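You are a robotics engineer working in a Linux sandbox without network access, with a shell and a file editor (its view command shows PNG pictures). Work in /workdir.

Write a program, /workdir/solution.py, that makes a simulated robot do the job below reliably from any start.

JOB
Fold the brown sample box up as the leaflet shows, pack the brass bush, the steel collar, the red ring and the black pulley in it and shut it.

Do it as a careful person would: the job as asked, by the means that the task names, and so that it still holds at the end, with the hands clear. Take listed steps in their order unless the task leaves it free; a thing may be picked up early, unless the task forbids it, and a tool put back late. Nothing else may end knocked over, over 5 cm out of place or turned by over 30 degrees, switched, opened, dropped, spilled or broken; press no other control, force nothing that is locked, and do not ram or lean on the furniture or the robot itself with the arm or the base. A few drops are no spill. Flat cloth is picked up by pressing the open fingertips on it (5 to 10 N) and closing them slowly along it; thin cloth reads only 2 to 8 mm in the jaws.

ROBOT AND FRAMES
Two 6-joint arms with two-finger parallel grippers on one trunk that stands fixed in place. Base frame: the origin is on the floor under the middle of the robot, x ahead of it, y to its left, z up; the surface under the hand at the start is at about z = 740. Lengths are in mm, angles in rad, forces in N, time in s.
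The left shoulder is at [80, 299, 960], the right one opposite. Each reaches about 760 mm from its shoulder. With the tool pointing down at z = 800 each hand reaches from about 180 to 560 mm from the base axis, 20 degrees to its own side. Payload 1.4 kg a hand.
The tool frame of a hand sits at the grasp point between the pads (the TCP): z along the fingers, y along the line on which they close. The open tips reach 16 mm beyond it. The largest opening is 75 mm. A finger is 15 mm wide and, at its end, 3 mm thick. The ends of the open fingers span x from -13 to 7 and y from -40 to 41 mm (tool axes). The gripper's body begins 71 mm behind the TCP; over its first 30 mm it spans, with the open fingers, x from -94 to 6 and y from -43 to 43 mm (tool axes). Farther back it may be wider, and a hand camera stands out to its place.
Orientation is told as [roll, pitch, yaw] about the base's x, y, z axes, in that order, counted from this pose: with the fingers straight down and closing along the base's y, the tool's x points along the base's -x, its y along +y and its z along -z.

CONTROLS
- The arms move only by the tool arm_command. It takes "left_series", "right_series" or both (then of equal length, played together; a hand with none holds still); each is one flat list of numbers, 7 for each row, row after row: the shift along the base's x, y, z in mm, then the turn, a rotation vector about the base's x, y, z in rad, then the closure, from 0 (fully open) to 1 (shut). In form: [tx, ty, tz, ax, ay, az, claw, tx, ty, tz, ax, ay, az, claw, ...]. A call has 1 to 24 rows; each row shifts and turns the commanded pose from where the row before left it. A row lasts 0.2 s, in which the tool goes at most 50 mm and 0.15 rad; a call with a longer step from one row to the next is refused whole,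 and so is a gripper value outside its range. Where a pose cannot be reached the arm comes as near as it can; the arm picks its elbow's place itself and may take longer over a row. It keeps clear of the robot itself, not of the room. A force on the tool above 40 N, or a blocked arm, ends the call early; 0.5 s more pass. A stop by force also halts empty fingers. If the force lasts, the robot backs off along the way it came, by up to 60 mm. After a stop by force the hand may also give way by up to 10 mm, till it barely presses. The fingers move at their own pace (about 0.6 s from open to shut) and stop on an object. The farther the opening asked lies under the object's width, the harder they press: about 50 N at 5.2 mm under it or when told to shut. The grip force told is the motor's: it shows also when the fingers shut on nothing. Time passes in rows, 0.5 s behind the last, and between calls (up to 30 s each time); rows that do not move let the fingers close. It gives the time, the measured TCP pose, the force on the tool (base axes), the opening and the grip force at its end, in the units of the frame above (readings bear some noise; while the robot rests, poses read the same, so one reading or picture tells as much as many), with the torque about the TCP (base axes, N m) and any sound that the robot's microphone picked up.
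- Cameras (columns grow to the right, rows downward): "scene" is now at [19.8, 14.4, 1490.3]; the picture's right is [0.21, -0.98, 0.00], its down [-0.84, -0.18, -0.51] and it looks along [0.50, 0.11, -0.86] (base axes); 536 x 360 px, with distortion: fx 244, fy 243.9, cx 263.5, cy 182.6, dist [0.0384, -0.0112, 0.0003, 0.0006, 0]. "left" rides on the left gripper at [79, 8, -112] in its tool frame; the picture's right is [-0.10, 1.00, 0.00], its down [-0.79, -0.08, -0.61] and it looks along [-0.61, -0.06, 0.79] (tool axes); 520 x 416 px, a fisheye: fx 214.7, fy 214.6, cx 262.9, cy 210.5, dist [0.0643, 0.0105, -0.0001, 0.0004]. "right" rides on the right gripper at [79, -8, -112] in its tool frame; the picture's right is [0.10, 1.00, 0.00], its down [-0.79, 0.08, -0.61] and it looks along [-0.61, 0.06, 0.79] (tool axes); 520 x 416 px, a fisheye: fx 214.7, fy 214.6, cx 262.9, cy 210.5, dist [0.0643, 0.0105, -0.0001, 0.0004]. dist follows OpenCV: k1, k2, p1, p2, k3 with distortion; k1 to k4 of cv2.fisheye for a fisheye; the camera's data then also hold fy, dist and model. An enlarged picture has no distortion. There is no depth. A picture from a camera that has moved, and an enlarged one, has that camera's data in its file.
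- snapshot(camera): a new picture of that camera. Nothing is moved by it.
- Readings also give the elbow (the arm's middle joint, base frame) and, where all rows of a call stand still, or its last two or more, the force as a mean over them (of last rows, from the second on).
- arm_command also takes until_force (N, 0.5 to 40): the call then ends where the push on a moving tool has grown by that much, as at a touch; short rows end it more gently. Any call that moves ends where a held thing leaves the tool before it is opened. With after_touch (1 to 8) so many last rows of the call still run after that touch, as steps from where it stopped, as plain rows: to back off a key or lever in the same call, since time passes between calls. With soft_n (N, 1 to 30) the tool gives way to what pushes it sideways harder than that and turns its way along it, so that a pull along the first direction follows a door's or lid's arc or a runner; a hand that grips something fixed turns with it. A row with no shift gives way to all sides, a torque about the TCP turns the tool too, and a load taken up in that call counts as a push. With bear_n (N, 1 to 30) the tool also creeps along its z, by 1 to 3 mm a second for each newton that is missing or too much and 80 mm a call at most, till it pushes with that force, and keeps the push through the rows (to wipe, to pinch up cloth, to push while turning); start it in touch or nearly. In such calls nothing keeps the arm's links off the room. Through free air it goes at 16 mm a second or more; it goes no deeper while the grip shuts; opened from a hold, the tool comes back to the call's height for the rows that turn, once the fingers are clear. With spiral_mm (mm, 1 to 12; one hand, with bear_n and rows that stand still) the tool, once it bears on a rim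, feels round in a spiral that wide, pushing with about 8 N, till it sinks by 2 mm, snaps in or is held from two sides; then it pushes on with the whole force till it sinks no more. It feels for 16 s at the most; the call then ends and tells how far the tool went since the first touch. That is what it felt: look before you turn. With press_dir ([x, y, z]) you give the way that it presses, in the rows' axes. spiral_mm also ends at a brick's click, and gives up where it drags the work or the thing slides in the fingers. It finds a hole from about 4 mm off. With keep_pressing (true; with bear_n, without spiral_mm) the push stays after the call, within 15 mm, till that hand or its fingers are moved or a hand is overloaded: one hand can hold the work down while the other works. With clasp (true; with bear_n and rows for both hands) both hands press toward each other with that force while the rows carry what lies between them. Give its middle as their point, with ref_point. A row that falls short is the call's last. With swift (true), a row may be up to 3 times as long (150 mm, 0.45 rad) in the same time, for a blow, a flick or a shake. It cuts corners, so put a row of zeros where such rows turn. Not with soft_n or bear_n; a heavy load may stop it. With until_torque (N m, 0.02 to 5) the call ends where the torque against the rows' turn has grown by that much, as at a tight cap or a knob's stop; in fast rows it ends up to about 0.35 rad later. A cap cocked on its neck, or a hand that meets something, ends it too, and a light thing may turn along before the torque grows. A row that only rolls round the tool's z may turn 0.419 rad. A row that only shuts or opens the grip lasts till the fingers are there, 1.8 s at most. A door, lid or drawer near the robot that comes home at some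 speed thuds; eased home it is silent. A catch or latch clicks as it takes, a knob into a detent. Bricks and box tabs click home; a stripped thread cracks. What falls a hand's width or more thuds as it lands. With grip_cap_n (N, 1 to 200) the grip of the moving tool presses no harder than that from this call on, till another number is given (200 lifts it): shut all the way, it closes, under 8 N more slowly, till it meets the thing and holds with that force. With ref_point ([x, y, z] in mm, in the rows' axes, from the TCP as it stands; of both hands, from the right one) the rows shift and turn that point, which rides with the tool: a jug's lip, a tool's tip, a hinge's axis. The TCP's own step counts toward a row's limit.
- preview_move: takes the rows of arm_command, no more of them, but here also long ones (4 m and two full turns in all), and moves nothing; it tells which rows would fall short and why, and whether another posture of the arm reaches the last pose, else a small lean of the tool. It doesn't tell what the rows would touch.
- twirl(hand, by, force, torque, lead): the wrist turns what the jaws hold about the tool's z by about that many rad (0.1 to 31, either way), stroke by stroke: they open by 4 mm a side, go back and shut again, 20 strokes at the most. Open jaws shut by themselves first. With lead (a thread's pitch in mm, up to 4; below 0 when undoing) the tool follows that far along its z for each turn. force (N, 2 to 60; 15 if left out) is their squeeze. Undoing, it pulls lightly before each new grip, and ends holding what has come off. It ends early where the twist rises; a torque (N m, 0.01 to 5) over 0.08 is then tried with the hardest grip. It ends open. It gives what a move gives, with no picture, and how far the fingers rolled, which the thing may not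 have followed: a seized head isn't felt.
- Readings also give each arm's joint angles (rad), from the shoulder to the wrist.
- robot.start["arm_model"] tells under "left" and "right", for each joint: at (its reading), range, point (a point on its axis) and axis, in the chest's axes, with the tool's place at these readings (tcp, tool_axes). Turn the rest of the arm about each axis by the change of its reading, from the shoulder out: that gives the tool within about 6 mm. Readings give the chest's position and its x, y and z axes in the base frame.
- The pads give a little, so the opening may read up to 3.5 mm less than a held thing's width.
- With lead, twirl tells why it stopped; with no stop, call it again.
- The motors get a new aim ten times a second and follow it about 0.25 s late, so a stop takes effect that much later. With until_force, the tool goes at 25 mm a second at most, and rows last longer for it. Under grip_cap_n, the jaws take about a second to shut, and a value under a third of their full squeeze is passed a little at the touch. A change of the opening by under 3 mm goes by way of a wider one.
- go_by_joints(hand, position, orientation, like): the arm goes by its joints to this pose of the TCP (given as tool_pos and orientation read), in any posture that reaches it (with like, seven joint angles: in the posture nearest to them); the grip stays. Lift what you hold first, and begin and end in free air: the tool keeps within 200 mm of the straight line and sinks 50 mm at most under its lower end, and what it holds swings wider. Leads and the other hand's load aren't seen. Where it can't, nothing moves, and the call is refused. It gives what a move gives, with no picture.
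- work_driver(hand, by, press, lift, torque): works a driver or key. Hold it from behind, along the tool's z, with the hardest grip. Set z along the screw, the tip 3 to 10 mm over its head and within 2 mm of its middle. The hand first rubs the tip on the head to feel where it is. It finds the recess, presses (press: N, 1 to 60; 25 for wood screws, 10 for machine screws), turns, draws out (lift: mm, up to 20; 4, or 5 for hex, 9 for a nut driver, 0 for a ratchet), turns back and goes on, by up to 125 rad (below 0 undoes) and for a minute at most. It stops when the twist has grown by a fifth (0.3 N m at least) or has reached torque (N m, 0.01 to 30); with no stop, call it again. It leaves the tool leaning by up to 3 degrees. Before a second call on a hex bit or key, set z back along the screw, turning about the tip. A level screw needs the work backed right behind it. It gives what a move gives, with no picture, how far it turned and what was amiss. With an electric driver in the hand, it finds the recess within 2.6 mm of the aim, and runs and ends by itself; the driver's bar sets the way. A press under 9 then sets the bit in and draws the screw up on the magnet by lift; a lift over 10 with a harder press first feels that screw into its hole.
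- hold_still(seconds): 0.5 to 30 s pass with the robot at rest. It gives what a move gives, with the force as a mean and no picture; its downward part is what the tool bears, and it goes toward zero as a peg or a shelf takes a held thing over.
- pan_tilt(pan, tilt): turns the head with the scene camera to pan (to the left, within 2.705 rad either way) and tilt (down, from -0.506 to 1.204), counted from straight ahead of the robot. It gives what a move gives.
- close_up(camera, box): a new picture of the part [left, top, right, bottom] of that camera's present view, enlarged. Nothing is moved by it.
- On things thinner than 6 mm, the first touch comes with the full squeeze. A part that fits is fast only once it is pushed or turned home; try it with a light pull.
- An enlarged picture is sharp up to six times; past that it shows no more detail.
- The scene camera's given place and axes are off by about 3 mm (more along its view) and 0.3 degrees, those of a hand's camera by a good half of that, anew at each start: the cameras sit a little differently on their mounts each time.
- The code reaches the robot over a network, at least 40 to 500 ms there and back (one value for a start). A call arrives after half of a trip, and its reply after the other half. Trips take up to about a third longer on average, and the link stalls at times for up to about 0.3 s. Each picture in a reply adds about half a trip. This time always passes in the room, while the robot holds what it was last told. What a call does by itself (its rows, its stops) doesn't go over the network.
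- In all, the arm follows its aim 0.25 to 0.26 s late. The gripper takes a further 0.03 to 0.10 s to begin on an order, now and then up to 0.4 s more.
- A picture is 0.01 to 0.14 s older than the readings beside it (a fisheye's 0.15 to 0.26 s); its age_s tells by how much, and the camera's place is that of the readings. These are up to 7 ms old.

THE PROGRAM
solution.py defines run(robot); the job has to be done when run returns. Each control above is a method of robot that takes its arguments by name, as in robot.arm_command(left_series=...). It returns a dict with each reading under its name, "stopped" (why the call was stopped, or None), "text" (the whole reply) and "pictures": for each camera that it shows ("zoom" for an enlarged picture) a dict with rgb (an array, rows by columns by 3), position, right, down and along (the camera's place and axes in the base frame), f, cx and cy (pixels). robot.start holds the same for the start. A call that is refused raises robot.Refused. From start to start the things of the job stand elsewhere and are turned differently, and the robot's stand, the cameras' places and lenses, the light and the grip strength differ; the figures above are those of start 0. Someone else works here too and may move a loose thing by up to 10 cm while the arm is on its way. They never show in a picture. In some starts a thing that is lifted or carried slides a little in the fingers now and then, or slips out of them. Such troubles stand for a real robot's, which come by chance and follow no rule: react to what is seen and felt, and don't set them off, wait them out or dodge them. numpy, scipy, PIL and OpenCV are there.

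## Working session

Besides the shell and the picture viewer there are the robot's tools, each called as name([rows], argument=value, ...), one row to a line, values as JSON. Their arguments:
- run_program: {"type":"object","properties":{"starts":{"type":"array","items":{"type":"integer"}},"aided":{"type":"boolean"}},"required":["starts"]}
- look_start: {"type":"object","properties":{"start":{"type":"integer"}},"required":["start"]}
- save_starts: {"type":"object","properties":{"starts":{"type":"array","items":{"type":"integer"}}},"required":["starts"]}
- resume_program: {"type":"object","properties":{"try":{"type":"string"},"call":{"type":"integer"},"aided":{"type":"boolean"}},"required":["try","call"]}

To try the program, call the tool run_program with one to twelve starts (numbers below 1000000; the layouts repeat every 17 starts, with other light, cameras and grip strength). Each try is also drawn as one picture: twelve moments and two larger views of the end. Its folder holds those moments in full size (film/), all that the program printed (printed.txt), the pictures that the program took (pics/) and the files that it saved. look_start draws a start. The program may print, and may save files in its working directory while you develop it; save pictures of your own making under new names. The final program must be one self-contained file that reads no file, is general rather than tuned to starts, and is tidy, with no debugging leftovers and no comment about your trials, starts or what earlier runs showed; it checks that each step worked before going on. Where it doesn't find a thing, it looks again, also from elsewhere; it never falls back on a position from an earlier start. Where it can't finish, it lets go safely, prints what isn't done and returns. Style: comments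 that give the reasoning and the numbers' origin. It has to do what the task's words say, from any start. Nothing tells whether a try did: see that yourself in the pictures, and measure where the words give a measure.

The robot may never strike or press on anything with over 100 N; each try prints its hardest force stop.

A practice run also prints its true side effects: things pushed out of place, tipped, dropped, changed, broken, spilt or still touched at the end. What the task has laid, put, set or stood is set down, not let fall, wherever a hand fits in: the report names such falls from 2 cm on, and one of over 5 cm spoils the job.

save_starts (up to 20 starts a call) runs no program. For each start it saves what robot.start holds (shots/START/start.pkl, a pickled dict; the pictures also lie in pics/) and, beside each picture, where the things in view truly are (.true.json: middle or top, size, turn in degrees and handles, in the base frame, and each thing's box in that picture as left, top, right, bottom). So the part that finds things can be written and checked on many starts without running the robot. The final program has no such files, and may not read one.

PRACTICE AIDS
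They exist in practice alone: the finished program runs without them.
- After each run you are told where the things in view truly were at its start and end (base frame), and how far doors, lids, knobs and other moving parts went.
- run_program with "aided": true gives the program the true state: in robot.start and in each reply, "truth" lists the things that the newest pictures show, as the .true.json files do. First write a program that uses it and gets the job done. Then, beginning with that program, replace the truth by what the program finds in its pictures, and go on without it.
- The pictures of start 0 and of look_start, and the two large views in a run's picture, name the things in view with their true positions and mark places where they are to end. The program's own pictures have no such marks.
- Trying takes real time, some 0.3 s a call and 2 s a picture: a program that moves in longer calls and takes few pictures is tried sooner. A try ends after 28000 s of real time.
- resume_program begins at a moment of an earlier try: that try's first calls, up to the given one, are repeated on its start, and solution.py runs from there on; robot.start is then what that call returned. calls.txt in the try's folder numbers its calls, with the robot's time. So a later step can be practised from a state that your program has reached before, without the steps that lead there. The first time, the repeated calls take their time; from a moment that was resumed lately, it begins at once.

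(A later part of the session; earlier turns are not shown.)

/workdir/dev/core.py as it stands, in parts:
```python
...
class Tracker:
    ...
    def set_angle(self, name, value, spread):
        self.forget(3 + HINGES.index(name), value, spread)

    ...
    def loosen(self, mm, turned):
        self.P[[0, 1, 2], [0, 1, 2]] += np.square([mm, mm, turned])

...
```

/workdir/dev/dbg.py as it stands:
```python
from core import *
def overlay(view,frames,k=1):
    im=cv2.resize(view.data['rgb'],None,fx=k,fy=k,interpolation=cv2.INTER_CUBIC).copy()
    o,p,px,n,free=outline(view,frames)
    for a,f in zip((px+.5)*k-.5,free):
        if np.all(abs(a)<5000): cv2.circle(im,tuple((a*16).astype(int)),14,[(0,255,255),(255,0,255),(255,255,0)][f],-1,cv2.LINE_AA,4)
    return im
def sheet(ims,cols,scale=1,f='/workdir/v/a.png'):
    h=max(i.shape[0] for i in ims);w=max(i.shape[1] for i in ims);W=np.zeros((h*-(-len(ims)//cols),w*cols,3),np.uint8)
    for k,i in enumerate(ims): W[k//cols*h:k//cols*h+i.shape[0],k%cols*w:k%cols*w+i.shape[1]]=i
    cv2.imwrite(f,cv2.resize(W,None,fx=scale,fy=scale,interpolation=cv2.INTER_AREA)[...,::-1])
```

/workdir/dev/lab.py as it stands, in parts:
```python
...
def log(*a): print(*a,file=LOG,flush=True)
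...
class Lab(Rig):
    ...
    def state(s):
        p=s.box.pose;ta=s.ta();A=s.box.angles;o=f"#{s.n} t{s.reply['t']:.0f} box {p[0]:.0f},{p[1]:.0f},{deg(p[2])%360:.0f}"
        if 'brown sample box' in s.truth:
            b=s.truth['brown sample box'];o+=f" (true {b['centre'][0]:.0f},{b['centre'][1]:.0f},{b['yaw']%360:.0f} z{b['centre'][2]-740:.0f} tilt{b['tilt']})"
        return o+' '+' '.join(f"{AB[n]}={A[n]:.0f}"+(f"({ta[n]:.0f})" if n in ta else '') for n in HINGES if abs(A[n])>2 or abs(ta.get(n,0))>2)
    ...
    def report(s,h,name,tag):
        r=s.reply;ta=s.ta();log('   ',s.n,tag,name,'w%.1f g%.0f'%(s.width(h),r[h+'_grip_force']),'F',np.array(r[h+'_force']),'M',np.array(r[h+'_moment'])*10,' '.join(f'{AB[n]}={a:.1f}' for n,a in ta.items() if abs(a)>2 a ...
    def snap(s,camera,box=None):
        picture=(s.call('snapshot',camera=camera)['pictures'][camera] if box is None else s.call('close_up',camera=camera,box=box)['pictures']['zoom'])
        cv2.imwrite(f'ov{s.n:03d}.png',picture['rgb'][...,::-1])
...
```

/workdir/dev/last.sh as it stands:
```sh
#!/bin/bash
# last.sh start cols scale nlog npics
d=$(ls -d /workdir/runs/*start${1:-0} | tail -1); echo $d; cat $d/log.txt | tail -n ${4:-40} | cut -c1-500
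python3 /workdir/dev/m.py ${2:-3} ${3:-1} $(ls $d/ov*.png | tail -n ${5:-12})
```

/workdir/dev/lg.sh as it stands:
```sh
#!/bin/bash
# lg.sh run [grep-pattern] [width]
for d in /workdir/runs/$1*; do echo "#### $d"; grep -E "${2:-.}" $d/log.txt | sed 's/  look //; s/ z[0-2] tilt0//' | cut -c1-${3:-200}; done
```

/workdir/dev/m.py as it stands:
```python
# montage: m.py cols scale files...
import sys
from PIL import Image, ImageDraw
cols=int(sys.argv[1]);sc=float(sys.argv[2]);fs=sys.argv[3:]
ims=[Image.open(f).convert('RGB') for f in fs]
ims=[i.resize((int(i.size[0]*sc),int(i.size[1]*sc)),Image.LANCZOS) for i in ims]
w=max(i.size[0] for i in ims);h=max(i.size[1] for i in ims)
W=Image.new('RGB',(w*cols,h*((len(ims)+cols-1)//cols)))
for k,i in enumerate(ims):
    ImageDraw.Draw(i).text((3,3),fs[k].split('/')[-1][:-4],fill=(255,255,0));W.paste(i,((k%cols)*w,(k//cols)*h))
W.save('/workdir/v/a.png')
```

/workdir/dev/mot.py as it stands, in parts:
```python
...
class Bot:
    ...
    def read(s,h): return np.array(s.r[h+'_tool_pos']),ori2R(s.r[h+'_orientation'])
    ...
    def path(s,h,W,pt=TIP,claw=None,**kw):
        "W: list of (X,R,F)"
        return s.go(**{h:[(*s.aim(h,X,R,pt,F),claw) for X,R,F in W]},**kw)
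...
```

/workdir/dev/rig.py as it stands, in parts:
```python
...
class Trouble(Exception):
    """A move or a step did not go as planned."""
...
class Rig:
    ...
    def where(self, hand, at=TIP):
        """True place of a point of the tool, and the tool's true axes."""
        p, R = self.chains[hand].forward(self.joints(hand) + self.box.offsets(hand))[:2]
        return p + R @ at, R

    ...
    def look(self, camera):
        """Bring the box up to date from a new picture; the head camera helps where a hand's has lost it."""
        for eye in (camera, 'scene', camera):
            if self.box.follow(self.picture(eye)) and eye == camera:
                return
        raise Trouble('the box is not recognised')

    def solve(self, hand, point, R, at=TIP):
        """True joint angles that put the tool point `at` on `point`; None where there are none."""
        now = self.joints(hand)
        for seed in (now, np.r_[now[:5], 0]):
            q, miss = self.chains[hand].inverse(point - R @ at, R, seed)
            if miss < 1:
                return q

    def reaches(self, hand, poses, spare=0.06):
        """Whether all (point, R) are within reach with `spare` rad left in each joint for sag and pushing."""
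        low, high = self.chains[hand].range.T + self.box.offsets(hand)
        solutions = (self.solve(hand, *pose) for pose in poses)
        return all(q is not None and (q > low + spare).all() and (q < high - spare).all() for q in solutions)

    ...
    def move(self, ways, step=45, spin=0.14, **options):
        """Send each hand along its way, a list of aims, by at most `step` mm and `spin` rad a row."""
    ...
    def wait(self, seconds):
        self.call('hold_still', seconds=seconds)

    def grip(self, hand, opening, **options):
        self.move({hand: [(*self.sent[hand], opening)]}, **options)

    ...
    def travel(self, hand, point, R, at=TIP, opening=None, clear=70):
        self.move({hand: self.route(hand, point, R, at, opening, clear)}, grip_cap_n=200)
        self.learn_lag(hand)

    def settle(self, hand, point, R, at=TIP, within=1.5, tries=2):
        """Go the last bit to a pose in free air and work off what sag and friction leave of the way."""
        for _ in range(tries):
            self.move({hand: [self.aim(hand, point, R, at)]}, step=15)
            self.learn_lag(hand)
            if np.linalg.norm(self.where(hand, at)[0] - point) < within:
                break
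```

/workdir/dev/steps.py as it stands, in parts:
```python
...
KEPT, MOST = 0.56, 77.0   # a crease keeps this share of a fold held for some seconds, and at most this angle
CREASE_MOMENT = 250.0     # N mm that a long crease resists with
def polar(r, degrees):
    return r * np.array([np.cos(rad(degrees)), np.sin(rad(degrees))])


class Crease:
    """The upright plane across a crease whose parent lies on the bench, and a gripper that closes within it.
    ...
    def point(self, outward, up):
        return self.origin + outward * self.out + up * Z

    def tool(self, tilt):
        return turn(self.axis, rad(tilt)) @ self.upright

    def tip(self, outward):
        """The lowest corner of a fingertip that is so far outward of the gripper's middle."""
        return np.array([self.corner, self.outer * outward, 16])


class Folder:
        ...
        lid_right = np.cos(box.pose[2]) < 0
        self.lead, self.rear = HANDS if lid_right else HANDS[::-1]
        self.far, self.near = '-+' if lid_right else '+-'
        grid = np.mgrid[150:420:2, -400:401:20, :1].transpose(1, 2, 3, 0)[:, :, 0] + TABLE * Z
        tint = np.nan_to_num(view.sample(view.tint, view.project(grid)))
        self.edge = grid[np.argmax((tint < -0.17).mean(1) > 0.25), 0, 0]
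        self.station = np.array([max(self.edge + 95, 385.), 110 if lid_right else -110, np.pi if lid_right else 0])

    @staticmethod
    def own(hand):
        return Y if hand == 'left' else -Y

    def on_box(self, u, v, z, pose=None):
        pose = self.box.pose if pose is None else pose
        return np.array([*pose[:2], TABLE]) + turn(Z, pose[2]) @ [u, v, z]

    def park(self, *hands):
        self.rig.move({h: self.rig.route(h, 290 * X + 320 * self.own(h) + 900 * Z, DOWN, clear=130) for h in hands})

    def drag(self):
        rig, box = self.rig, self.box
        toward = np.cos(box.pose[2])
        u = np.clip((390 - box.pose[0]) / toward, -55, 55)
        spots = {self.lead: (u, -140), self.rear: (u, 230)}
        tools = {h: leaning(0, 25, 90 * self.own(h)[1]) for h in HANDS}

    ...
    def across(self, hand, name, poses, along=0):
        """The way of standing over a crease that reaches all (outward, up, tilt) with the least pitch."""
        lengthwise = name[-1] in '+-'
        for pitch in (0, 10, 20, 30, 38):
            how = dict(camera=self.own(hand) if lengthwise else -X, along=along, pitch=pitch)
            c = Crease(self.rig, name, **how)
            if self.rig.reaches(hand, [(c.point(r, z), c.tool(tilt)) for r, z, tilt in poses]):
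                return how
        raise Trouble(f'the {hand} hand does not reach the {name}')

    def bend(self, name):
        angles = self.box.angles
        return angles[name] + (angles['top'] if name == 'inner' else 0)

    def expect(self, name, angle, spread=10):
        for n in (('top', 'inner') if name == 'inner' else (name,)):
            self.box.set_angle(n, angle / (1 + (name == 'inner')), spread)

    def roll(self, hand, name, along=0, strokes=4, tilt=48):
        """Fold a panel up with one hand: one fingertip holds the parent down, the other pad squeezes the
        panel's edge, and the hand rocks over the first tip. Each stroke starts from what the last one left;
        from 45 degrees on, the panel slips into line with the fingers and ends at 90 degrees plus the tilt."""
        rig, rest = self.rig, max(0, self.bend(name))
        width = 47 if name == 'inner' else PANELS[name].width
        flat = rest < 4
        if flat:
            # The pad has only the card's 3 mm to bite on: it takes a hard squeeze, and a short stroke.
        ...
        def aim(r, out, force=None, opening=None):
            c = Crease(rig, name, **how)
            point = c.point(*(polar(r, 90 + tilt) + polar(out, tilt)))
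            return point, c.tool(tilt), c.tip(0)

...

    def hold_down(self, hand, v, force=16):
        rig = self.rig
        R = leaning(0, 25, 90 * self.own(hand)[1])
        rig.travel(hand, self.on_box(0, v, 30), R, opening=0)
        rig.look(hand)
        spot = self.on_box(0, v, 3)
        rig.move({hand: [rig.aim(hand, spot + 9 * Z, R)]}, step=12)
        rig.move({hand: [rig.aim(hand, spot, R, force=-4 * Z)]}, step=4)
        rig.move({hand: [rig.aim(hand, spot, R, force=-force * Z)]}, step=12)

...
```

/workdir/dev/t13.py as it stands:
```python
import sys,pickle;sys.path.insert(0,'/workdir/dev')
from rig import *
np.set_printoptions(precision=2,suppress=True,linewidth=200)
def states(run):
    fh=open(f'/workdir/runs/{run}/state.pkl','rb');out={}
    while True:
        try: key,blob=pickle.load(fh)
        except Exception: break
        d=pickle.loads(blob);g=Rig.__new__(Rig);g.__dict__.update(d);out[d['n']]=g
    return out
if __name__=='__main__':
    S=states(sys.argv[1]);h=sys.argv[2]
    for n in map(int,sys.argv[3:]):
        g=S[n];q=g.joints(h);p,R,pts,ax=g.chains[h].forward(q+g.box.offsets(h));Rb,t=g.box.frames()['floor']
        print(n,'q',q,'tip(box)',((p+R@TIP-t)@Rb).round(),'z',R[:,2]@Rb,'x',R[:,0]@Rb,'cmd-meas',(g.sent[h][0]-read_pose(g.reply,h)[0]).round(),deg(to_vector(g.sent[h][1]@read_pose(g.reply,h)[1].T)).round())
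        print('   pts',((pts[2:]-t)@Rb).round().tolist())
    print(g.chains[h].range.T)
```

```bash
cd /workdir; dev/lg.sh 033 '^ |==|END|rouble|rror| d[1-9]|t 0\.[0-8]' 150 | grep -v -E 'pinched|turned'
```

```text
#### /workdir/runs/033_start0
left 0.98 229 d0 #2 t9 box 457,147,171 (true 463,143,170) 
right 0.99 202 d0 #3 t9 box 456,146,171 (true 463,143,170) 
left 0.94 174 d0 #7 t16 box 396,116,176 (true 409,117,176) 
left 0.94 174 d0 #9 t19 box 396,116,177 (true 408,116,176) 
left 0.94 174 d0 #11 t21 box 396,116,177 (true 407,116,176) 
scene 0.97 238 d0 #14 t26 box 400,118,177 (true 408,116,176) 
== dragged #14 t26 box 400,118,177 (true 408,116,176) 
left 0.97 155 d0 #16 t30 box 396,119,177 (true 408,116,176) 
    21 shut side+ w63.6 g6 F [-1.9 -0.9 10.5] M [ 0.4 -2.2 -0.2] 
    23 held side+ w10.3 g0 F [ 2.8  0.5 13. ] M [ 1.2 -0.4  0. ] 
left 0.99 170 d0 #26 t50 box 389,117,178 (true 404,117,177) 
left 0.99 156 d0 #28 t51 box 388,117,178 (true 404,117,177) 
    32 shut side+ w60.9 g9 F [-2.   0.6 12.7] M [ 0.  -2.9 -0.6] 
    34 held side+ w44.7 g11 F [-0.5 -1.  19.2] M [ 0.7 -4.2 -0.2] s+=22.2
left 0.98 165 d0 #37 t69 box 393,118,177 (true 410,117,176) s+=9(7)
left 0.96 150 d0 #39 t72 box 394,118,177 (true 410,117,176) s+=8(7)
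    43 shut side+ w45.5 g10 F [-1.2  0.5 12.7] M [ 0.7 -2.3  0.1] s+=7.7
    45 held side+ w43.3 g8 F [-2.  -0.2 10.6] M [ 0.6 -1.1 -0.7] s+=59.0
    48 shut side+ w41.6 g6 F [-2.4  0.3 13.8] M [ 0.5 -3.3 -0.7] s+=28.2
    50 held side+ w37.0 g8 F [-4.8  3.  14.6] M [-2.2 -2.  -0.7] s+=83.1
    53 shut side+ w2.9 g10 F [-1.8 -0.4 13.6] M [ 0.6 -0.7  0.3] s+=86.1
    55 held side+ w10.3 g11 F [-1.7 -1.  15.6] M [ 4.3 -7.8 -2.3] s+=121.4
    58 shut side+ w2.6 g12 F [-1.7 -0.6 11.5] M [ 0.4 -0.4  0.6] s+=85.0
    60 held side+ w9.9 g13 F [-1.9 -0.7 15.6] M [ 4.7 -9.1 -2.6] s+=121.7
left 0.98 151 d0 #63 t131 box 398,117,178 (true 418,116,177) s+=72(70)
== side #63 t131 box 398,117,178 (true 418,116,177) s+=72(70)
left 0.98 121 d0 #65 t134 box 401,116,178 (true 418,116,177) s+=71(70)
    70 shut side- w48.0 g6 F [ 0.8  0.5 10.1] M [0.9 2.8 0.6] 
    72 held side- w45.1 g9 F [ 1.   0.1 16.8] M [0.6 6.2 0.1] s-=19.8
left 0.99 183 d0 #75 t155 box 396,116,179 (true 407,115,178) s+=71(70) s-=5(5)
left 0.99 132 d0 #77 t157 box 395,117,179 (true 407,115,178) s+=71(70) s-=5(5)
    82 shut side- w45.1 g8 F [ 1.1 -1.  10.9] M [0.6 3.1 0.7] s-=6.3
    84 held side- w43.6 g9 F [ 0.3  0.  10.4] M [-0.2  1.8  0.7] s-=56.4
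    87 shut side- w40.5 g9 F [ 0.2 -1.1 11.2] M [0.1 2.8 0.5] s-=28.2
    89 held side- w37.2 g9 F [-0.1  0.2 11.2] M [-0.7  1.7  0.2] s-=80.7
    92 shut side- w3.3 g9 F [ 0.7 -0.2 10.3] M [0.1 2.  0.3] s-=84.3
    94 held side- w15.2 g12 F [-1.8  0.6 17.8] M [-1.7  8.4 -0.4] s-=117.0
    97 shut side- w2.4 g28 F [-1.3  1.2  9.7] M [-0.6  1.  -0.3] s-=86.3
    99 held side- w13.6 g12 F [-0.1 -1.3 16.7] M [1.7 8.9 2.3] s-=118.8
left 0.99 167 d0 #102 t219 box 393,116,178 (true 406,115,177) s+=71(70) s-=67(67)
left 0.99 163 d0 #104 t220 box 393,116,178 (true 406,115,177) s+=71(70) s-=67(67)
    109 shut side- w5.3 g7 F [ 1.  -0.9 10.7] M [0.4 1.6 0.3] s-=87.1
    111 held side- w9.9 g13 F [-1.9  0.4 16.4] M [-0.7 10.   0.6] s-=123.2
    114 shut side- w2.6 g11 F [ 1.3 -0.7 10.4] M [ 0.5  1.1 -0.4] s-=86.3
    116 held side- w12.8 g13 F [-1.4 -0.3 18.3] M [-1.2  9.6 -0.1] s-=120.2
    119 shut side- w2.6 g19 F [ 3.2 -0.8 10.9] M [-0.3  1.4 -0.2] s-=86.7
    121 held side- w12.5 g12 F [-2.7  0.6 17.3] M [-0.7  9.2  0.1] s-=120.3
    124 shut side- w2.6 g11 F [ 0.4  0.5 11. ] M [-0.1  0.9 -0.7] s-=86.4
    126 held side- w12.1 g12 F [ 0.1 -1.  14.5] M [1.7 9.6 2.6] s-=120.5
left 1.00 164 d0 #129 t286 box 392,116,177 (true 405,115,176) s+=71(69) s-=70(71)
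left 1.00 163 d0 #131 t288 box 392,116,177 (true 405,115,176) s+=71(69) s-=70(71)
    136 shut side- w2.4 g23 F [-0.1 -0.1 12.3] M [-0.2  1.6  0.2] s-=86.5
    138 held side- w12.1 g12 F [-1.7 -0.2 19.1] M [-0.4  9.3  2.2] s-=121.0
    141 shut side- w2.6 g11 F [ 2.4 -0.4 12.1] M [ 0.5  1.2 -0.2] s-=86.7
    143 held side- w12.5 g12 F [ 0.3 -1.4 15.4] M [3.3 9.7 3.4] s-=120.4
    146 shut side- w2.6 g13 F [ 0.6  0.2 11.6] M [0.6 1.3 0. ] s-=87.0
    148 held side- w13.9 g11 F [-0.6  0.3 17.3] M [-0.2  8.6  0.9] s-=119.5
    151 shut side- w2.6 g12 F [ 1.   0.5 11.2] M [-0.7  1.4 -0.4] s-=87.3
    153 held side- w13.2 g12 F [-0.8  1.2 17.6] M [-1.1  8.7 -0.1] s-=120.5
left 0.99 158 d0 #156 t354 box 395,115,177 (true 409,114,176) s+=70(69) s-=71(72)
== side #156 t354 box 395,115,177 (true 409,114,176) s+=70(69) s-=71(72)
right 1.00 193 d0 #158 t357 box 395,118,177 (true 409,114,176) s+=70(69) s-=71(72)
left 1.00 187 d0 #163 t363 box 395,117,177 (true 409,114,176) s+=70(69) s-=71(72)
    169 held front ear- w2.2 g50 F [ 2.1 -0.3  1.1] M [-0.9  0.  -0.8] fe-=138.2 s-=91.8
left 0.99 155 d0 #173 t381 box 399,119,176 (true 414,115,175) s+=70(69) s-=72(72) fe-=78(78)
== ear #173 t381 box 399,119,176 (true 414,115,175) s+=70(69) s-=72(72) fe-=78(78)
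left 1.00 127 d0 #175 t385 box 397,120,176 (true 414,115,175) s+=70(69) s-=72(72) fe-=78(78)
    181 held front ear+ w2.2 g50 F [-0.6 -0.1 -0.4] M [ 0.  -0.4  0.4] fe+=137.5 s+=90.2
left 0.98 205 d0 #185 t404 box 396,120,176 (true 411,116,176) s+=72(71) fe+=77(78) s-=72(72) fe-=78(78)
== ear #185 t404 box 396,120,176 (true 411,116,176) s+=72(71) fe+=77(78) s-=72(72) fe-=78(78)
left 0.99 134 d0 #187 t408 box 396,120,176 (true 411,116,176) s+=72(71) fe+=77(78) s-=72(72) fe-=78(78)
    193 held back ear- w2.4 g50 F [ 1.2 -1.8 -0.2] M [-1.4 -0.3  7.2] s-=82.5 be-=130.4
left 1.00 149 d0 #197 t426 box 399,119,176 (true 413,116,175) s+=71(71) fe+=77(78) s-=73(72) fe-=78(78) be-=74(74)
== ear #197 t426 box 399,119,176 (true 413,116,175) s+=71(71) fe+=77(78) s-=73(72) fe-=78(78) be-=74(74)
left 0.91 18 d133 #199 t430 box 398,119,176 (true 413,116,175) s+=71(71) fe+=77(78) s-=73(72) fe-=78(78) be-=74(74)
    205 held back ear+ w2.2 g50 F [0.3 0.3 1.2] M [-0.2  0.1 -0.2] be+=134.4 s+=90.4
left 0.99 202 d0 #209 t449 box 393,119,177 (true 405,117,177) s+=72(71) fe+=77(78) be+=79(76) s-=72(72) fe-=78(78) be-=74(74)
== ear #209 t449 box 393,119,177 (true 405,117,177) s+=72(71) fe+=77(78) be+=79(76) s-=72(72) fe-=78(78) be-=74(74)
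END #209 t449 box 393,119,177 (true 405,117,177) s+=72(71) fe+=77(78) be+=79(76) s-=72(72) fe-=78(78) be-=74(74)
#### /workdir/runs/033_start11
right 0.99 225 d0 #2 t8 box 438,-63,21 (true 439,-64,21) 
left 0.99 189 d0 #3 t8 box 437,-64,21 (true 439,-64,21) 
right 0.99 182 d0 #7 t17 box 397,-108,2 (true 399,-107,2) 
right 0.99 183 d0 #9 t20 box 388,-106,2 (true 392,-107,2) 
scene 0.96 243 d0 #12 t26 box 390,-107,2 (true 392,-106,2) 
== dragged #12 t26 box 390,-107,2 (true 392,-106,2) 
right 0.99 154 d0 #14 t31 box 390,-107,2 (true 392,-106,2) 
    19 shut side- w60.5 g11 F [-2.4 -0.4 12.6] M [-0.2 -2.9  0.2] 
    21 held side- w58.9 g11 F [-0.9 -0.3 23.4] M [ 0.6 -7.1  0.6] s-=24.3
right 0.99 155 d0 #24 t53 box 389,-107,2 (true 393,-106,2) s-=9(8)
right 0.98 175 d0 #26 t56 box 390,-107,2 (true 393,-106,2) s-=8(8)
    30 shut side- w48.2 g9 F [-2.1 -0.4 16.5] M [ 0.2 -3.9  0.1] s-=8.3
    32 held side- w43.0 g11 F [-0.8 -1.1 13.8] M [ 0.6 -2.   1.1] s-=59.8
    35 shut side- w40.7 g8 F [-2.  -2.  17.6] M [ 0.2 -3.4  0.7] s-=29.5
    37 held side- w37.3 g8 F [-1.  -1.2 13.9] M [ 1.5 -1.2  1.1] s-=83.5
    40 shut side- w23.0 g1 F [-3.5 -1.8 18.1] M [ 0.4 -1.7  1.1] s-=61.7
    42 held side- w10.8 g12 F [-1.1  1.2 17.8] M [-2.3 -9.5  3.6] s-=123.0
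    45 shut side- w2.5 g13 F [-1.7  0.  16.2] M [-0.8 -0.4 -0.9] s-=85.7
    47 held side- w9.5 g14 F [-1.8  0.5 15.3] M [ -1.7 -10.2   2.7] s-=123.9
right 0.99 165 d0 #50 t120 box 393,-104,1 (true 400,-105,2) s-=75(72)
== side #50 t120 box 393,-104,1 (true 400,-105,2) s-=75(72)
right 0.98 118 d0 #52 t124 box 395,-105,1 (true 400,-105,2) s-=74(72)
    57 shut side+ w63.4 g10 F [ 0.3  1.5 12.6] M [-0.6  4.  -0.3] 
    59 held side+ w58.9 g11 F [ 0.   0.1 21. ] M [-1.   7.   0.1] s+=25.5
right 0.99 161 d0 #62 t147 box 396,-105,1 (true 398,-104,2) s+=9(9) s-=74(72)
right 1.00 134 d0 #64 t150 box 396,-106,1 (true 398,-104,2) s+=9(9) s-=74(72)
    68 shut side+ w50.9 g10 F [-0.2  0.6 13.9] M [-0.6  3.5  0. ] s+=8.7
    70 held side+ w43.6 g13 F [-1.5  0.5 14.8] M [ 0.4  2.9 -0.8] s+=57.2
    73 shut side+ w41.8 g7 F [ 2.2  0.3 13.8] M [-0.2  3.3 -0.5] s+=24.2
    75 held side+ w40.1 g8 F [-1.1 -0.5 13.6] M [ 0.6  2.6 -0.1] s+=75.0
    78 shut side+ w37.3 g9 F [ 3.   1.7 13.2] M [ 0.4  1.9 -0.9] s+=39.6
    80 held side+ w31.9 g9 F [ 0.1 -0.5 15.8] M [0.4 1.  0.2] s+=95.1
    83 shut side+ w3.1 g8 F [ 0.7  0.8 13.8] M [ 0.1  1.3 -0.1] s+=85.5
    85 held side+ w14.0 g13 F [ 0.6  1.5 17.2] M [-1.1 10.3 -1. ] s+=119.0
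right 0.99 154 d0 #88 t219 box 397,-105,3 (true 398,-103,3) s+=66(66) s-=73(72)
right 1.00 143 d0 #90 t221 box 397,-106,3 (true 398,-103,3) s+=66(66) s-=73(72)
    95 shut side+ w2.3 g27 F [ 0.7 -0.5 12.8] M [-0.3  0.8 -0.3] s+=87.9
    97 held side+ w12.8 g13 F [ 1.3  2.8 15.6] M [-2.6 10.5 -3. ] s+=120.7
    100 shut side+ w2.5 g13 F [ 0.4 -0.3 12.6] M [0.7 1.  1.5] s+=87.4
    102 held side+ w12.2 g11 F [ 1.1  1.5 15.4] M [-2.3  9.8 -2.1] s+=121.3
    105 shut side+ w2.7 g12 F [ 1.   0.9 13.7] M [0.5 0.9 1.2] s+=87.2
    107 held side+ w11.3 g14 F [-0.2  2.  16.8] M [-2.8 10.3 -1.9] s+=122.4
    110 shut side+ w2.7 g12 F [ 0.9  0.6 13.6] M [0.4 0.9 1.6] s+=87.4
    112 held side+ w11.2 g12 F [ 1.2  1.8 15.4] M [-2.6  9.6 -1.7] s+=122.9
right 0.99 141 d0 #115 t294 box 394,-106,5 (true 395,-105,6) s+=71(71) s-=73(70)
== side #115 t294 box 394,-106,5 (true 395,-105,6) s+=71(71) s-=73(70)
left 0.98 192 d0 #117 t298 box 393,-106,6 (true 395,-105,6) s+=71(71) s-=72(70)
right 1.00 178 d0 #122 t305 box 393,-106,6 (true 395,-105,6) s+=71(71) s-=72(70)
    128 held front ear+ w2.2 g55 F [-0.1 -1.6  2.3] M [ 1.9 -0.1  4.3] s+=90.7 fe+=133.7
right 1.00 152 d0 #132 t326 box 395,-106,7 (true 400,-106,7) s+=72(71) fe+=77(76) s-=72(70)
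== ear #132 t326 box 395,-106,7 (true 400,-106,7) s+=72(71) fe+=77(76) s-=72(70)
right 0.99 126 d0 #134 t331 box 395,-106,7 (true 400,-106,7) s+=72(71) fe+=77(76) s-=72(70)
    140 held front ear- w2.0 g55 F [ 1.6 -1.1  2.8] M [ 1.   0.8 -0.1] s-=90.3 fe-=137.1
right 0.99 195 d0 #144 t352 box 396,-107,7 (true 399,-107,7) s+=72(71) fe+=77(76) s-=73(72) fe-=79(78)
== ear #144 t352 box 396,-107,7 (true 399,-107,7) s+=72(71) fe+=77(76) s-=73(72) fe-=79(78)
right 0.99 132 d0 #146 t356 box 397,-107,7 (true 399,-107,7) s+=72(71) fe+=77(76) s-=73(72) fe-=79(78)
    152 held back ear+ w2.2 g54 F [0.5 1.6 0.9] M [-1.8  0.  -4.5] s+=90.5 be+=131.4
right 0.99 150 d0 #156 t377 box 401,-107,8 (true 407,-107,8) s+=72(72) fe+=77(76) be+=75(75) s-=73(72) fe-=79(78)
== ear #156 t377 box 401,-107,8 (true 407,-107,8) s+=72(72) fe+=77(76) be+=75(75) s-=73(72) fe-=79(78)
right 0.90 115 d133 #158 t382 box 402,-107,8 (true 407,-107,8) s+=72(72) fe+=77(76) be+=75(75) s-=73(72) fe-=79(78)
    164 held back ear- w2.0 g55 F [0.  1.6 1. ] M [-1.8  0.5  0.3] s-=90.7 be-=135.4
right 0.99 200 d0 #168 t403 box 397,-108,7 (true 399,-108,7) s+=72(71) fe+=77(76) be+=75(75) s-=73(73) fe-=78(78) be-=81(77)
== ear #168 t403 box 397,-108,7 (true 399,-108,7) s+=72(71) fe+=77(76) be+=75(75) s-=73(73) fe-=78(78) be-=81(77)
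END #168 t403 box 397,-108,7 (true 399,-108,7) s+=72(71) fe+=77(76) be+=75(75) s-=73(73) fe-=78(78) be-=81(77)
```

```bash
cd /workdir
python3 - <<'E'
s=open('dev/steps.py').read()
a=s.index('    def roll(self');b=s.index('    def hold_down(')
s=s[:a]+'''    def roll(self, hand, name, along=0, tilts=(16, 48), goal=44):
        """Fold a panel up with one hand: one fingertip holds the parent down, the other pad squeezes the
        panel's edge, and the hand rocks over the first tip. Each stroke starts from what the last one left."""
        rig, rest, width = self.rig, max(0, self.bend(name)), self.span(name)
        flat = rest < 4
        if flat:
            # The pad has only the card's 3 mm to bite on: it takes a hard squeeze, and a short stroke.
            inside, strokes, tilt, press, squeeze = min(66 - width, 22), 1, tilts[0], 23, 15
        else:
            inside, strokes, tilt, press, squeeze = 5 + 6 * (name == 'inner'), 3, tilts[1], 13, 12
        opening = inside + width + 9
        hover = polar(width, rest)[1] + 22
        how = self.across(hand, name, [(15, hover, -3), (15, 0, -3), (-5, 10, tilt)], along)
        c = Crease(rig, name, **how)
        rig.travel(hand, c.point(-inside, hover), c.tool(-3), c.tip(-opening / 2), opening)
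        rig.look(hand)
        c = Crease(rig, name, **how)

        def on_tip(a, w, press=0, moment=0, up=1.5, opening=None):
            return rig.aim(hand, c.point(-inside, up), c.tool(a), c.tip(-w / 2), -press * Z, moment * c.axis, opening)

        def squeezed(a):
            """Opening and fold at a tilt, with the edge sticking to the pad."""
            meets = np.arcsin(min(1, (inside * np.sin(rad(a)) + polar(width, rest)[1] + 3) / width))
            return inside * np.cos(rad(a)) + width * np.cos(meets), a + deg(meets)

        rig.settle(hand, c.point(-inside, 10), c.tool(-3), c.tip(-opening / 2))
        rig.move({hand: [on_tip(-3, opening, 4, -100)]}, step=3)
        for _ in range(strokes):
            span = squeezed(-3)[0]
            rig.move({hand: [on_tip(-3, opening, 8, -100), on_tip(-3, span, min(press, 20), -650 if flat else -100)]},
                     step=20)
            rig.grip(hand, span - 8 if flat else 0, grip_cap_n=10)
            rig.report(hand, name, 'shut')
            if rig.width(hand) < 15:
                rest = max(rest, goal + 5)
                break
            way = [on_tip(-3, span, press, -200 * flat, opening=0)]
            way += [on_tip(a, squeezed(a)[0], press, CREASE_MOMENT) for a in np.linspace(0, tilt, 5)[1:]]
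            try:
                rig.move({hand: way}, step=15, spin=0.04 if flat else 0.1, grip_cap_n=squeeze)
                rig.wait(1.5 if flat else 2)
            except Trouble:
                break
            rig.report(hand, name, 'held')
            rest = max(rest, KEPT * squeezed(tilt)[1] - 3)
            rig.move({hand: [on_tip(tilt, rig.width(hand), 8, CREASE_MOMENT / 2),
                             on_tip(0.8 * tilt, opening, 8, opening=opening)]}, step=25)
            if rest > goal:
                break
        rig.grip(hand, opening)
        rig.move({hand: [on_tip(0.3 * tilt, opening, up=12), on_tip(0, opening, up=60)]}, step=25)
        self.expect(name, rest)
        rig.look(hand)

    def take_hold(self, hand, name, how, tilt):
        """Straddle a raised panel and shut on it, which brings it into line with the fingers.
        Returns how far from the crease the fingertips hold it."""
        rig, width = self.rig, self.span(name)

        def plan():
            level, out = polar(width, 90 + tilt - self.bend(name))
            r = max(level - 20, 12, (out + 8) * np.tan(rad(-tilt)))
            return level, r, r * out / level - 12, out + 6

        def pose(r, out):
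            c = Crease(rig, name, **how)
            return c.point(*(polar(r, 90 + tilt) + polar(out, tilt))), c.tool(tilt), c.tip(0)

        level, r, inner, outer = plan()
        opening = outer - inner + 4
        rig.travel(hand, *pose(level + 20, outer - opening / 2), opening)
        rig.look(hand)
        level, r, inner, outer = plan()
        rig.settle(hand, *pose(level + 5, outer - opening / 2), tries=1)
        rig.move({hand: [rig.aim(hand, *pose(r, outer - opening / 2))]}, step=8)
        rig.move({hand: [rig.aim(hand, *pose(r, 0), -2 * Z, opening=0)]}, step=5)
        rig.grip(hand, 0)
        rig.report(hand, name, 'pinched')
        if not 1 < rig.width(hand) < 6:
            raise Trouble(f'the {name} is not flat between the fingers')
        return (r + r + width - level) / 2

    def overfold(self, hand, name, along=0, top=139):
        rig = self.rig
        how = self.across(hand, name, [(25, 60, 0), (-15, 15, top - 90)], along)
        r = self.take_hold(hand, name, how, 0)
        c = Crease(rig, name, **how)

        def at(angle, load, r=r):
            return rig.aim(hand, c.point(*polar(r, angle)), c.tool(angle - 90), c.tip(0), -4 * load * Z,
                           CREASE_MOMENT * load * c.axis)

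        rig.move({hand: [at(a, 1) for a in np.linspace(90, top, 4)]}, step=15, spin=0.1)
        rig.wait(3)
        rig.report(hand, name, 'over')
        rig.move({hand: [at(110, 0.6), at(90, 0.3)]}, step=20)
        rig.grip(hand, 40)
        rig.move({hand: [at(90, 0, 70)]}, step=20)
        self.expect(name, MOST)
        rig.look(hand)

    def stand_up(self, hand, name, along=0):
        for _ in range(8):
            (self.roll if self.bend(name) < 38 else self.overfold)(hand, name, along)
            if self.bend(name) > 70:
                return
        raise Trouble(f'the {name} does not stay up')

    def raise_front(self):
        rig, hand = self.rig, self.lead
        for _ in range(5):
            if self.bend('inner') > 17:
                break
            self.roll(hand, 'inner', 22, (24, 25), 17)
        how = self.across(hand, 'inner', [(45, 25, -40)], 15)
        r = self.take_hold(hand, 'inner', how, -40)
        c = Crease(rig, 'front', **how)

        def at(front, bend, load=1, r=r):
            place = polar(48.5, front) + polar(6, front + bend / 2) + polar(r, front + bend)
            return rig.aim(hand, c.point(*place), c.tool(front + bend - 90), c.tip(0), -3 * load * Z,
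                           CREASE_MOMENT * load * c.axis)

        rig.move({hand: [at(f, 50 - f / 12) for f in np.linspace(0, 96, 9)]}, step=15, spin=0.1)
        rig.wait(3)
        rig.report(hand, 'front', 'up')
        rig.move({hand: [at(80, 30, 0.5), at(65, 22, 0.3)]}, step=20)
        rig.grip(hand, 45)
        rig.move({hand: [at(65, 22, 0, 75)]}, step=20)
        self.expect('front', 53)
        self.expect('inner', 22)
        rig.look(hand)

    def roll_in(self):
        rig, hand = self.rig, self.lead
        how = self.across(hand, 'front', [(70, 50, -45), (-20, 30, 0)], 0)
        c = Crease(rig, 'front', **how)

        def pose(out, up, tilt, w):
            return c.point(out, up), c.tool(tilt), c.tip(w / 2)

        rig.travel(hand, *pose(95, 35, -45, 45), 45, clear=130)
        rig.look(hand)
        c = Crease(rig, 'front', **how)
        for out, up, tilt, w in ((40, 34, -45, 45), (2, 38, -45, 45), (2, 40, -20, 44), (2, 27, -5, 39), (2, 17, 0, 26),
                                 (2, 15, 0, 9)):
            rig.move({hand: [rig.aim(hand, *pose(out, up, tilt, w), opening=w)]}, step=8, spin=0.08, grip_cap_n=25)
            rig.report(hand, 'front', str(((rig.where(hand, c.tip(w / 2))[0] - c.origin) @ np.c_[c.out, Z]).round()))
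            rig.snap('scene', [220, 130, 340, 220])

'''+s[b:]
s=s.replace('''    def expect(self, name, angle, spread=10):
        for n in (('top', 'inner') if name == 'inner' else (name,)):
            self.box.set_angle(n, angle / (1 + (name == 'inner')), spread)
''','''    @staticmethod
    def span(name):
        """From the crease to the free edge; the inner wall is taken between its tabs."""
        return 47 if name == 'inner' else PANELS[name].width

    def expect(self, name, angle, spread=10):
        for n in (('top', 'inner') if name == 'inner' else (name,)):
            self.box.set_angle(n, angle / (1 + (name == 'inner')), spread)
        self.box.loosen(5, 0.03)
''')
open('dev/steps.py','w').write(s)
E
cat > solution.py <<'E'
import sys
sys.path.insert(0,'/workdir/dev')
from lab import *
from steps import *
@guarded
def run(g,j):
    j.raise_front();log('== front',g.state());j.roll_in()
E
tail -1 runs/033_start0/calls.txt
```

```text
209 448.9 s snapshot
```

resume_program(try="033_start0", call=209, aided=true)

```text
start 0: the program ran to its end; ended at 555 s after 68 calls; force stops 0; side effects: sample box inner is still touched; sample box lid is still touched; picture: runs/034_start0/film.png
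truly, at the start (base frame, mm): brown sample box middle [463.0, 143.0, 741.0], turned 170.0 degrees; brass bush middle [308.0, 502.0, 750.0], turned 49.0 degrees; brown sample box inside top [463.0, 141.0, 743.0], turned 170.0 degrees; steel collar middle [524.0, -161.0, 748.0], turned 71.0 degrees; red ring middle [423.0, -233.0, 749.0], turned 56.0 degrees; black pulley middle [324.0, 431.0, 749.0], turned 2.0 degrees; brown sample box right lid wing middle [325.0, -35.0, 741.0], turned to 0.0 degrees (shut 90.0, open 0.0); brown sample box right front ear middle [367.0, 264.0, 741.0], turned to -0.0 degrees (shut 90.0, open 0.0); brown sample box right back ear middle [332.0, 64.0, 741.0], turned to 0.0 degrees (shut 90.0, open 0.0); brown sample box right side middle [349.0, 163.0, 741.0], turned to 0.0 degrees (shut 90.0, open 0.0); brown sample box lid middle [429.0, -50.0, 741.0], turned to 0.0 degrees (shut 90.0, open 0.0); brown sample box lid flap middle [413.0, -140.0, 741.0], turned to 0.0 degrees (shut 90.0, open 0.0); brown sample box wall top middle [485.0, 269.0, 741.0], turned to -0.0 degrees (shut 90.0, open 0.0); brown sample box front wall middle [480.0, 242.0, 741.0], turned to -0.0 degrees (shut 90.0, open 0.0); brown sample box inner wall middle [490.0, 296.0, 741.0], turned to 0.0 degrees (shut 90.0, open 0.0); brown sample box back wall middle [446.0, 44.0, 741.0], turned to -0.0 degrees (shut 90.0, open 0.0)
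truly, at the end (base frame, mm): brown sample box middle [405.0, 117.0, 742.0], turned 177.0 degrees; brass bush middle [308.0, 502.0, 750.0], turned 49.0 degrees; brown sample box inside top [405.0, 116.0, 743.0], turned 177.0 degrees; steel collar middle [525.0, -164.0, 748.0], turned 71.0 degrees; red ring middle [423.0, -233.0, 749.0], turned 56.0 degrees; black pulley middle [324.0, 431.0, 749.0], turned 2.0 degrees; brown sample box inner wall middle [414.0, 269.0, 755.0], turned to 20.7 degrees (shut 90.0, open 0.0); brown sample box lid flap middle [389.0, -170.0, 742.0], turned to 0.3 degrees (shut 90.0, open 0.0); brown sample box lid middle [394.0, -79.0, 741.0], turned to 0.0 degrees (shut 90.0, open 0.0); brown sample box wall top middle [412.0, 245.0, 742.0], turned to 10.6 degrees (shut 90.0, open 0.0); brown sample box front wall middle [411.0, 218.0, 741.0], turned to -0.0 degrees (shut 90.0, open 0.0); brown sample box right front ear middle [337.0, 201.0, 774.0], turned to 77.7 degrees (shut 90.0, open 0.0); brown sample box right lid wing middle [289.0, -76.0, 742.0], turned to 0.4 degrees (shut 90.0, open 0.0); brown sample box left lid wing middle [499.0, -88.0, 742.0], turned to 0.6 degrees (shut 90.0, open 0.0); brown sample box left front ear middle [483.0, 197.0, 773.0], turned to 67.8 degrees (shut 90.0, open 0.0); brown sample box back wall middle [399.0, 17.0, 742.0], turned to -0.1 degrees (shut 90.0, open 0.0)
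truly, parts that move: brown sample box right lid wing turns from 90 (shut) to 0 (open) degrees: 0 at the start, 0 to 0.4 on the way, 0.4 at the end; brown sample box right front ear turns from 90 (shut) to 0 (open) degrees: -0 at the start, -1.4 to 137.5 on the way, 77.7 at the end; brown sample box right back ear turns from 90 (shut) to 0 (open) degrees: 0 at the start, -0.9 to 134.4 on the way, 76 at the end; brown sample box right side turns from 90 (shut) to 0 (open) degrees: 0 at the start, 0 to 121.7 on the way, 71.1 at the end; brown sample box lid turns from 90 (shut) to 0 (open) degrees: 0 at the start, 0 to 1.8 on the way, 0 at the end; brown sample box lid flap turns from 90 (shut) to 0 (open) degrees: 0 at the start, 0 to 0.3 on the way, 0.3 at the end; brown sample box wall top turns from 90 (shut) to 0 (open) degrees: -0 at the start, -0.4 to 16.9 on the way, 10.6 at the end; brown sample box front wall turns from 90 (shut) to 0 (open) degrees: -0 at the start, -0.2 to 1 on the way, -0 at the end
```

```bash
cd /workdir; dev/last.sh 0 4 0.7 60 12 | sed -E 's/(fe|be)[+-]=[0-9]+\([0-9]+\) //g'
```

```text
/workdir/runs/034_start0
resumed 0.86 /workdir/runs/033_start0/state.pkl call 209
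  look left 0.99 141 d0 #211 t452 box 391,121,178 (true 405,117,177 z2 tilt0) s+=72(71) s-=72(72) be-=74(74)
    216 shut inner w60.3 g4 F [-1.4 -0.1 16.5] M [ 1.5  0.9 -0.1] 
    218 held inner w0.0 g12 F [-0.2 -3.3 14.3] M [0.1 0.2 0. ] 
  look left 1.00 154 d0 #222 t468 box 390,124,178 (true 405,117,177 z2 tilt0) s+=72(71) s-=72(72) be-=74(74)
  look left 0.99 143 d0 #224 t470 box 390,124,178 (true 405,117,177 z2 tilt0) s+=72(71) s-=72(72) be-=74(74)
    228 shut inner w61.2 g6 F [-0.4  1.6 16.1] M [0.4 0.3 0.8] 
    230 held inner w48.2 g14 F [-0.6  0.9 18.1] M [-3.9  1.5  0.3] to=14.5 in=16.1
  look left 1.00 154 d0 #234 t487 box 390,124,178 (true 405,117,177 z2 tilt0) in=2(1) s+=72(71) s-=72(72) be-=74(74)
  look left 0.99 142 d0 #236 t488 box 390,124,178 (true 405,117,177 z2 tilt0) in=3(1) s+=72(71) s-=72(72) be-=74(74)
    241 shut inner w59.8 g5 F [ 0.4 -0.7 17.2] M [ 0.9  2.  -0.3] 
    243 held inner w48.6 g12 F [ 0.2  1.6 19.9] M [-4.3  1.3  0.7] to=15.0 in=17.3
  look left 1.00 155 d0 #247 t506 box 390,124,178 (true 405,117,177 z2 tilt0) in=3(3) s+=72(71) s-=72(72) be-=74(74)
  look left 0.99 145 d0 #249 t508 box 390,124,178 (true 405,117,177 z2 tilt0) in=4(3) s+=72(71) s-=72(72) be-=74(74)
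    253 shut inner w49.7 g7 F [-1.4  0.8 11.9] M [-3.1  0.7 -0.1] in=3.3
    255 held inner w43.3 g7 F [-0.7  0.  10.8] M [-3.3 -0.4  0.3] to=12.5 in=21.4
  look left 1.00 154 d0 #259 t527 box 390,125,178 (true 405,117,177 z2 tilt0) to=3(2) in=4(6) s+=72(71) s-=72(72) be-=74(74)
  look left 0.99 146 d0 #261 t529 box 390,124,178 (true 405,117,177 z2 tilt0) in=5(6) s+=72(71) s-=72(72) be-=74(74)
    265 shut inner w50.8 g8 F [ 0.1  0.2 12.8] M [-2.8  1.5  0.2] to=2.1 in=6.3
    267 held inner w48.0 g10 F [-0.7  0.3 12.1] M [-3.2  1.4  0.4] to=13.5 in=24.4
  look left 1.00 153 d0 #271 t547 box 391,124,178 (true 405,117,177 z2 tilt0) to=4(2) in=5(8) s+=72(71) s-=72(72) be-=74(74)
  look left 0.98 171 d0 #273 t550 box 390,124,178 (true 405,117,177 z2 tilt0) to=3(2) in=6(8) s+=72(71) s-=72(72) be-=74(74)
    277 pinched inner w3.1 g50 F [0.5 6.  5.1] M [-2.  -0.5 -0.4] to=10.6 in=20.7
    j.raise_front();log('== front',g.state());j.roll_in()
  File "/workdir/dev/steps.py", line 255, in raise_front
    rig.move({hand: [at(f, 50 - f / 12) for f in np.linspace(0, 96, 9)]}, step=15, spin=0.1)
  File "/workdir/dev/steps.py", line 252, in at
    return rig.aim(hand, c.point(*place), c.tool(front + bend - 90), c.tip(0), -3 * load * Z,
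                   CREASE_MOMENT * load * c.axis)
  File "/workdir/dev/rig.py", line 78, in aim
    raise Trouble(f'the {hand} hand does not reach {np.round(point)}')
rig.Trouble: the left hand does not reach [377. 165. 821.]


END #277 t555 box 390,124,178 (true 405,117,177 z2 tilt0) to=3(11) in=6(21) s+=72(71) s-=72(72) be-=74(74)
```

```bash
cd /workdir
cat > dev/t14.py <<'E'
import sys;sys.path.insert(0,'/workdir/dev')
from t13 import *
from steps import *
S=states('034_start0');g=S[max(S)];h='left';g.box.x[23:]=0
for xc in (385,405):
  g.box.x[:3]=xc,110,np.pi
  for pitch in (0,10,20,30):
    c=Crease(g,'front',-X,0,pitch)
    print(xc,pitch,*[n+' '+''.join('.' if g.reaches(h,[(c.point(r,z),c.tool(t))]) else 'x' for t in range(-60,61,5)) for n,r,z in (('roll',45,3),('top',-20,75))])
c=Crease(g,'front',-X,0,0)
for t in (30,40,45): print(g.solve(h,c.point(-20,75),c.tool(t)))
E
python3 dev/t14.py; python3 dev/m.py 3 0.9 runs/034_start0/ov{211,259,273}.png
```

```text
385 0 roll ......................... top .....................xxxx
385 10 roll ......................... top .......................xx
385 20 roll ......................... top .........................
385 30 roll ......................... top .........................
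405 0 roll ........................x top ....................xxxxx
405 10 roll ......................... top .......................xx
405 20 roll ......................... top .........................
405 30 roll ......................... top .........................
[0.52 0.91 1.2  1.31 2.02 0.59]
[0.57 1.06 1.02 1.49 2.14 0.7 ]
None
```

View /workdir/v/a.png

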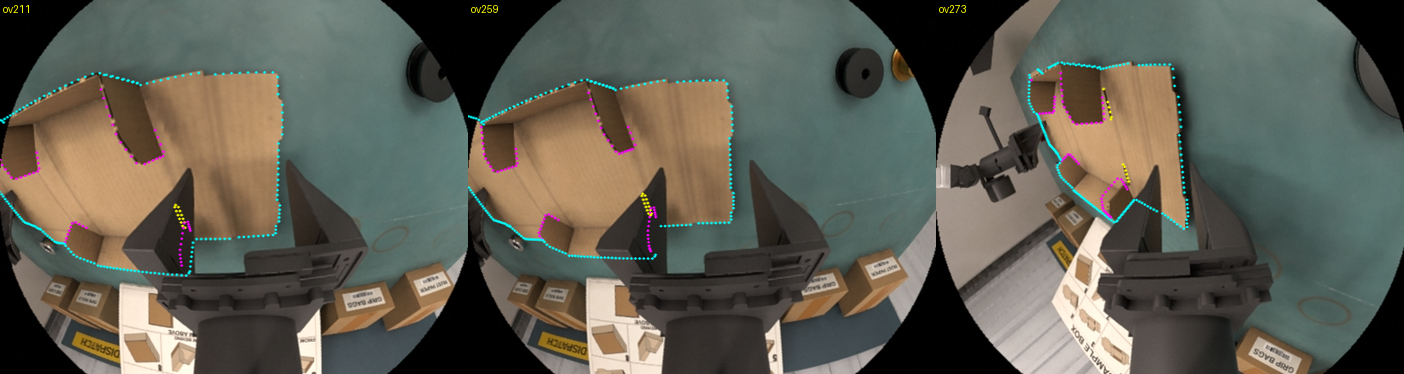

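```bash
cd /workdir; python3 - <<'E'
s=open('dev/steps.py').read()
s=s.replace('''        for pitch in (0, 10, 20, 30, 38):
            how''','''        # At the front the fingers' broad backs have to clear the ears, which takes some pitch.
        for pitch in (0, 10, 20, 30, 38)[2 * (name == 'inner'):]:
            how''')
s=s.replace("1, tilts[0], 23, 15","1, tilts[0], 23, 15 - 2 * (name == 'inner')")
s=s.replace("self.roll(hand, 'inner', 22, (24, 25), 17)","self.roll(hand, 'inner', 0, (36, 40), 24)")
s=s.replace("how = self.across(hand, 'inner', [(45, 25, -40)], 15)","how = self.across(hand, 'inner', [(45, 25, -35), (-75, 75, 48)])")
s=s.replace("r = self.take_hold(hand, 'inner', how, -40)","r = self.take_hold(hand, 'inner', how, -35)")
s=s.replace("50 - f / 12","55 - f / 7")
s=s.replace("spin=0.04 if flat else 0.1","spin=0.05 if flat else 0.1")
open('dev/steps.py','w').write(s)
E
```

```text
(no output)
```

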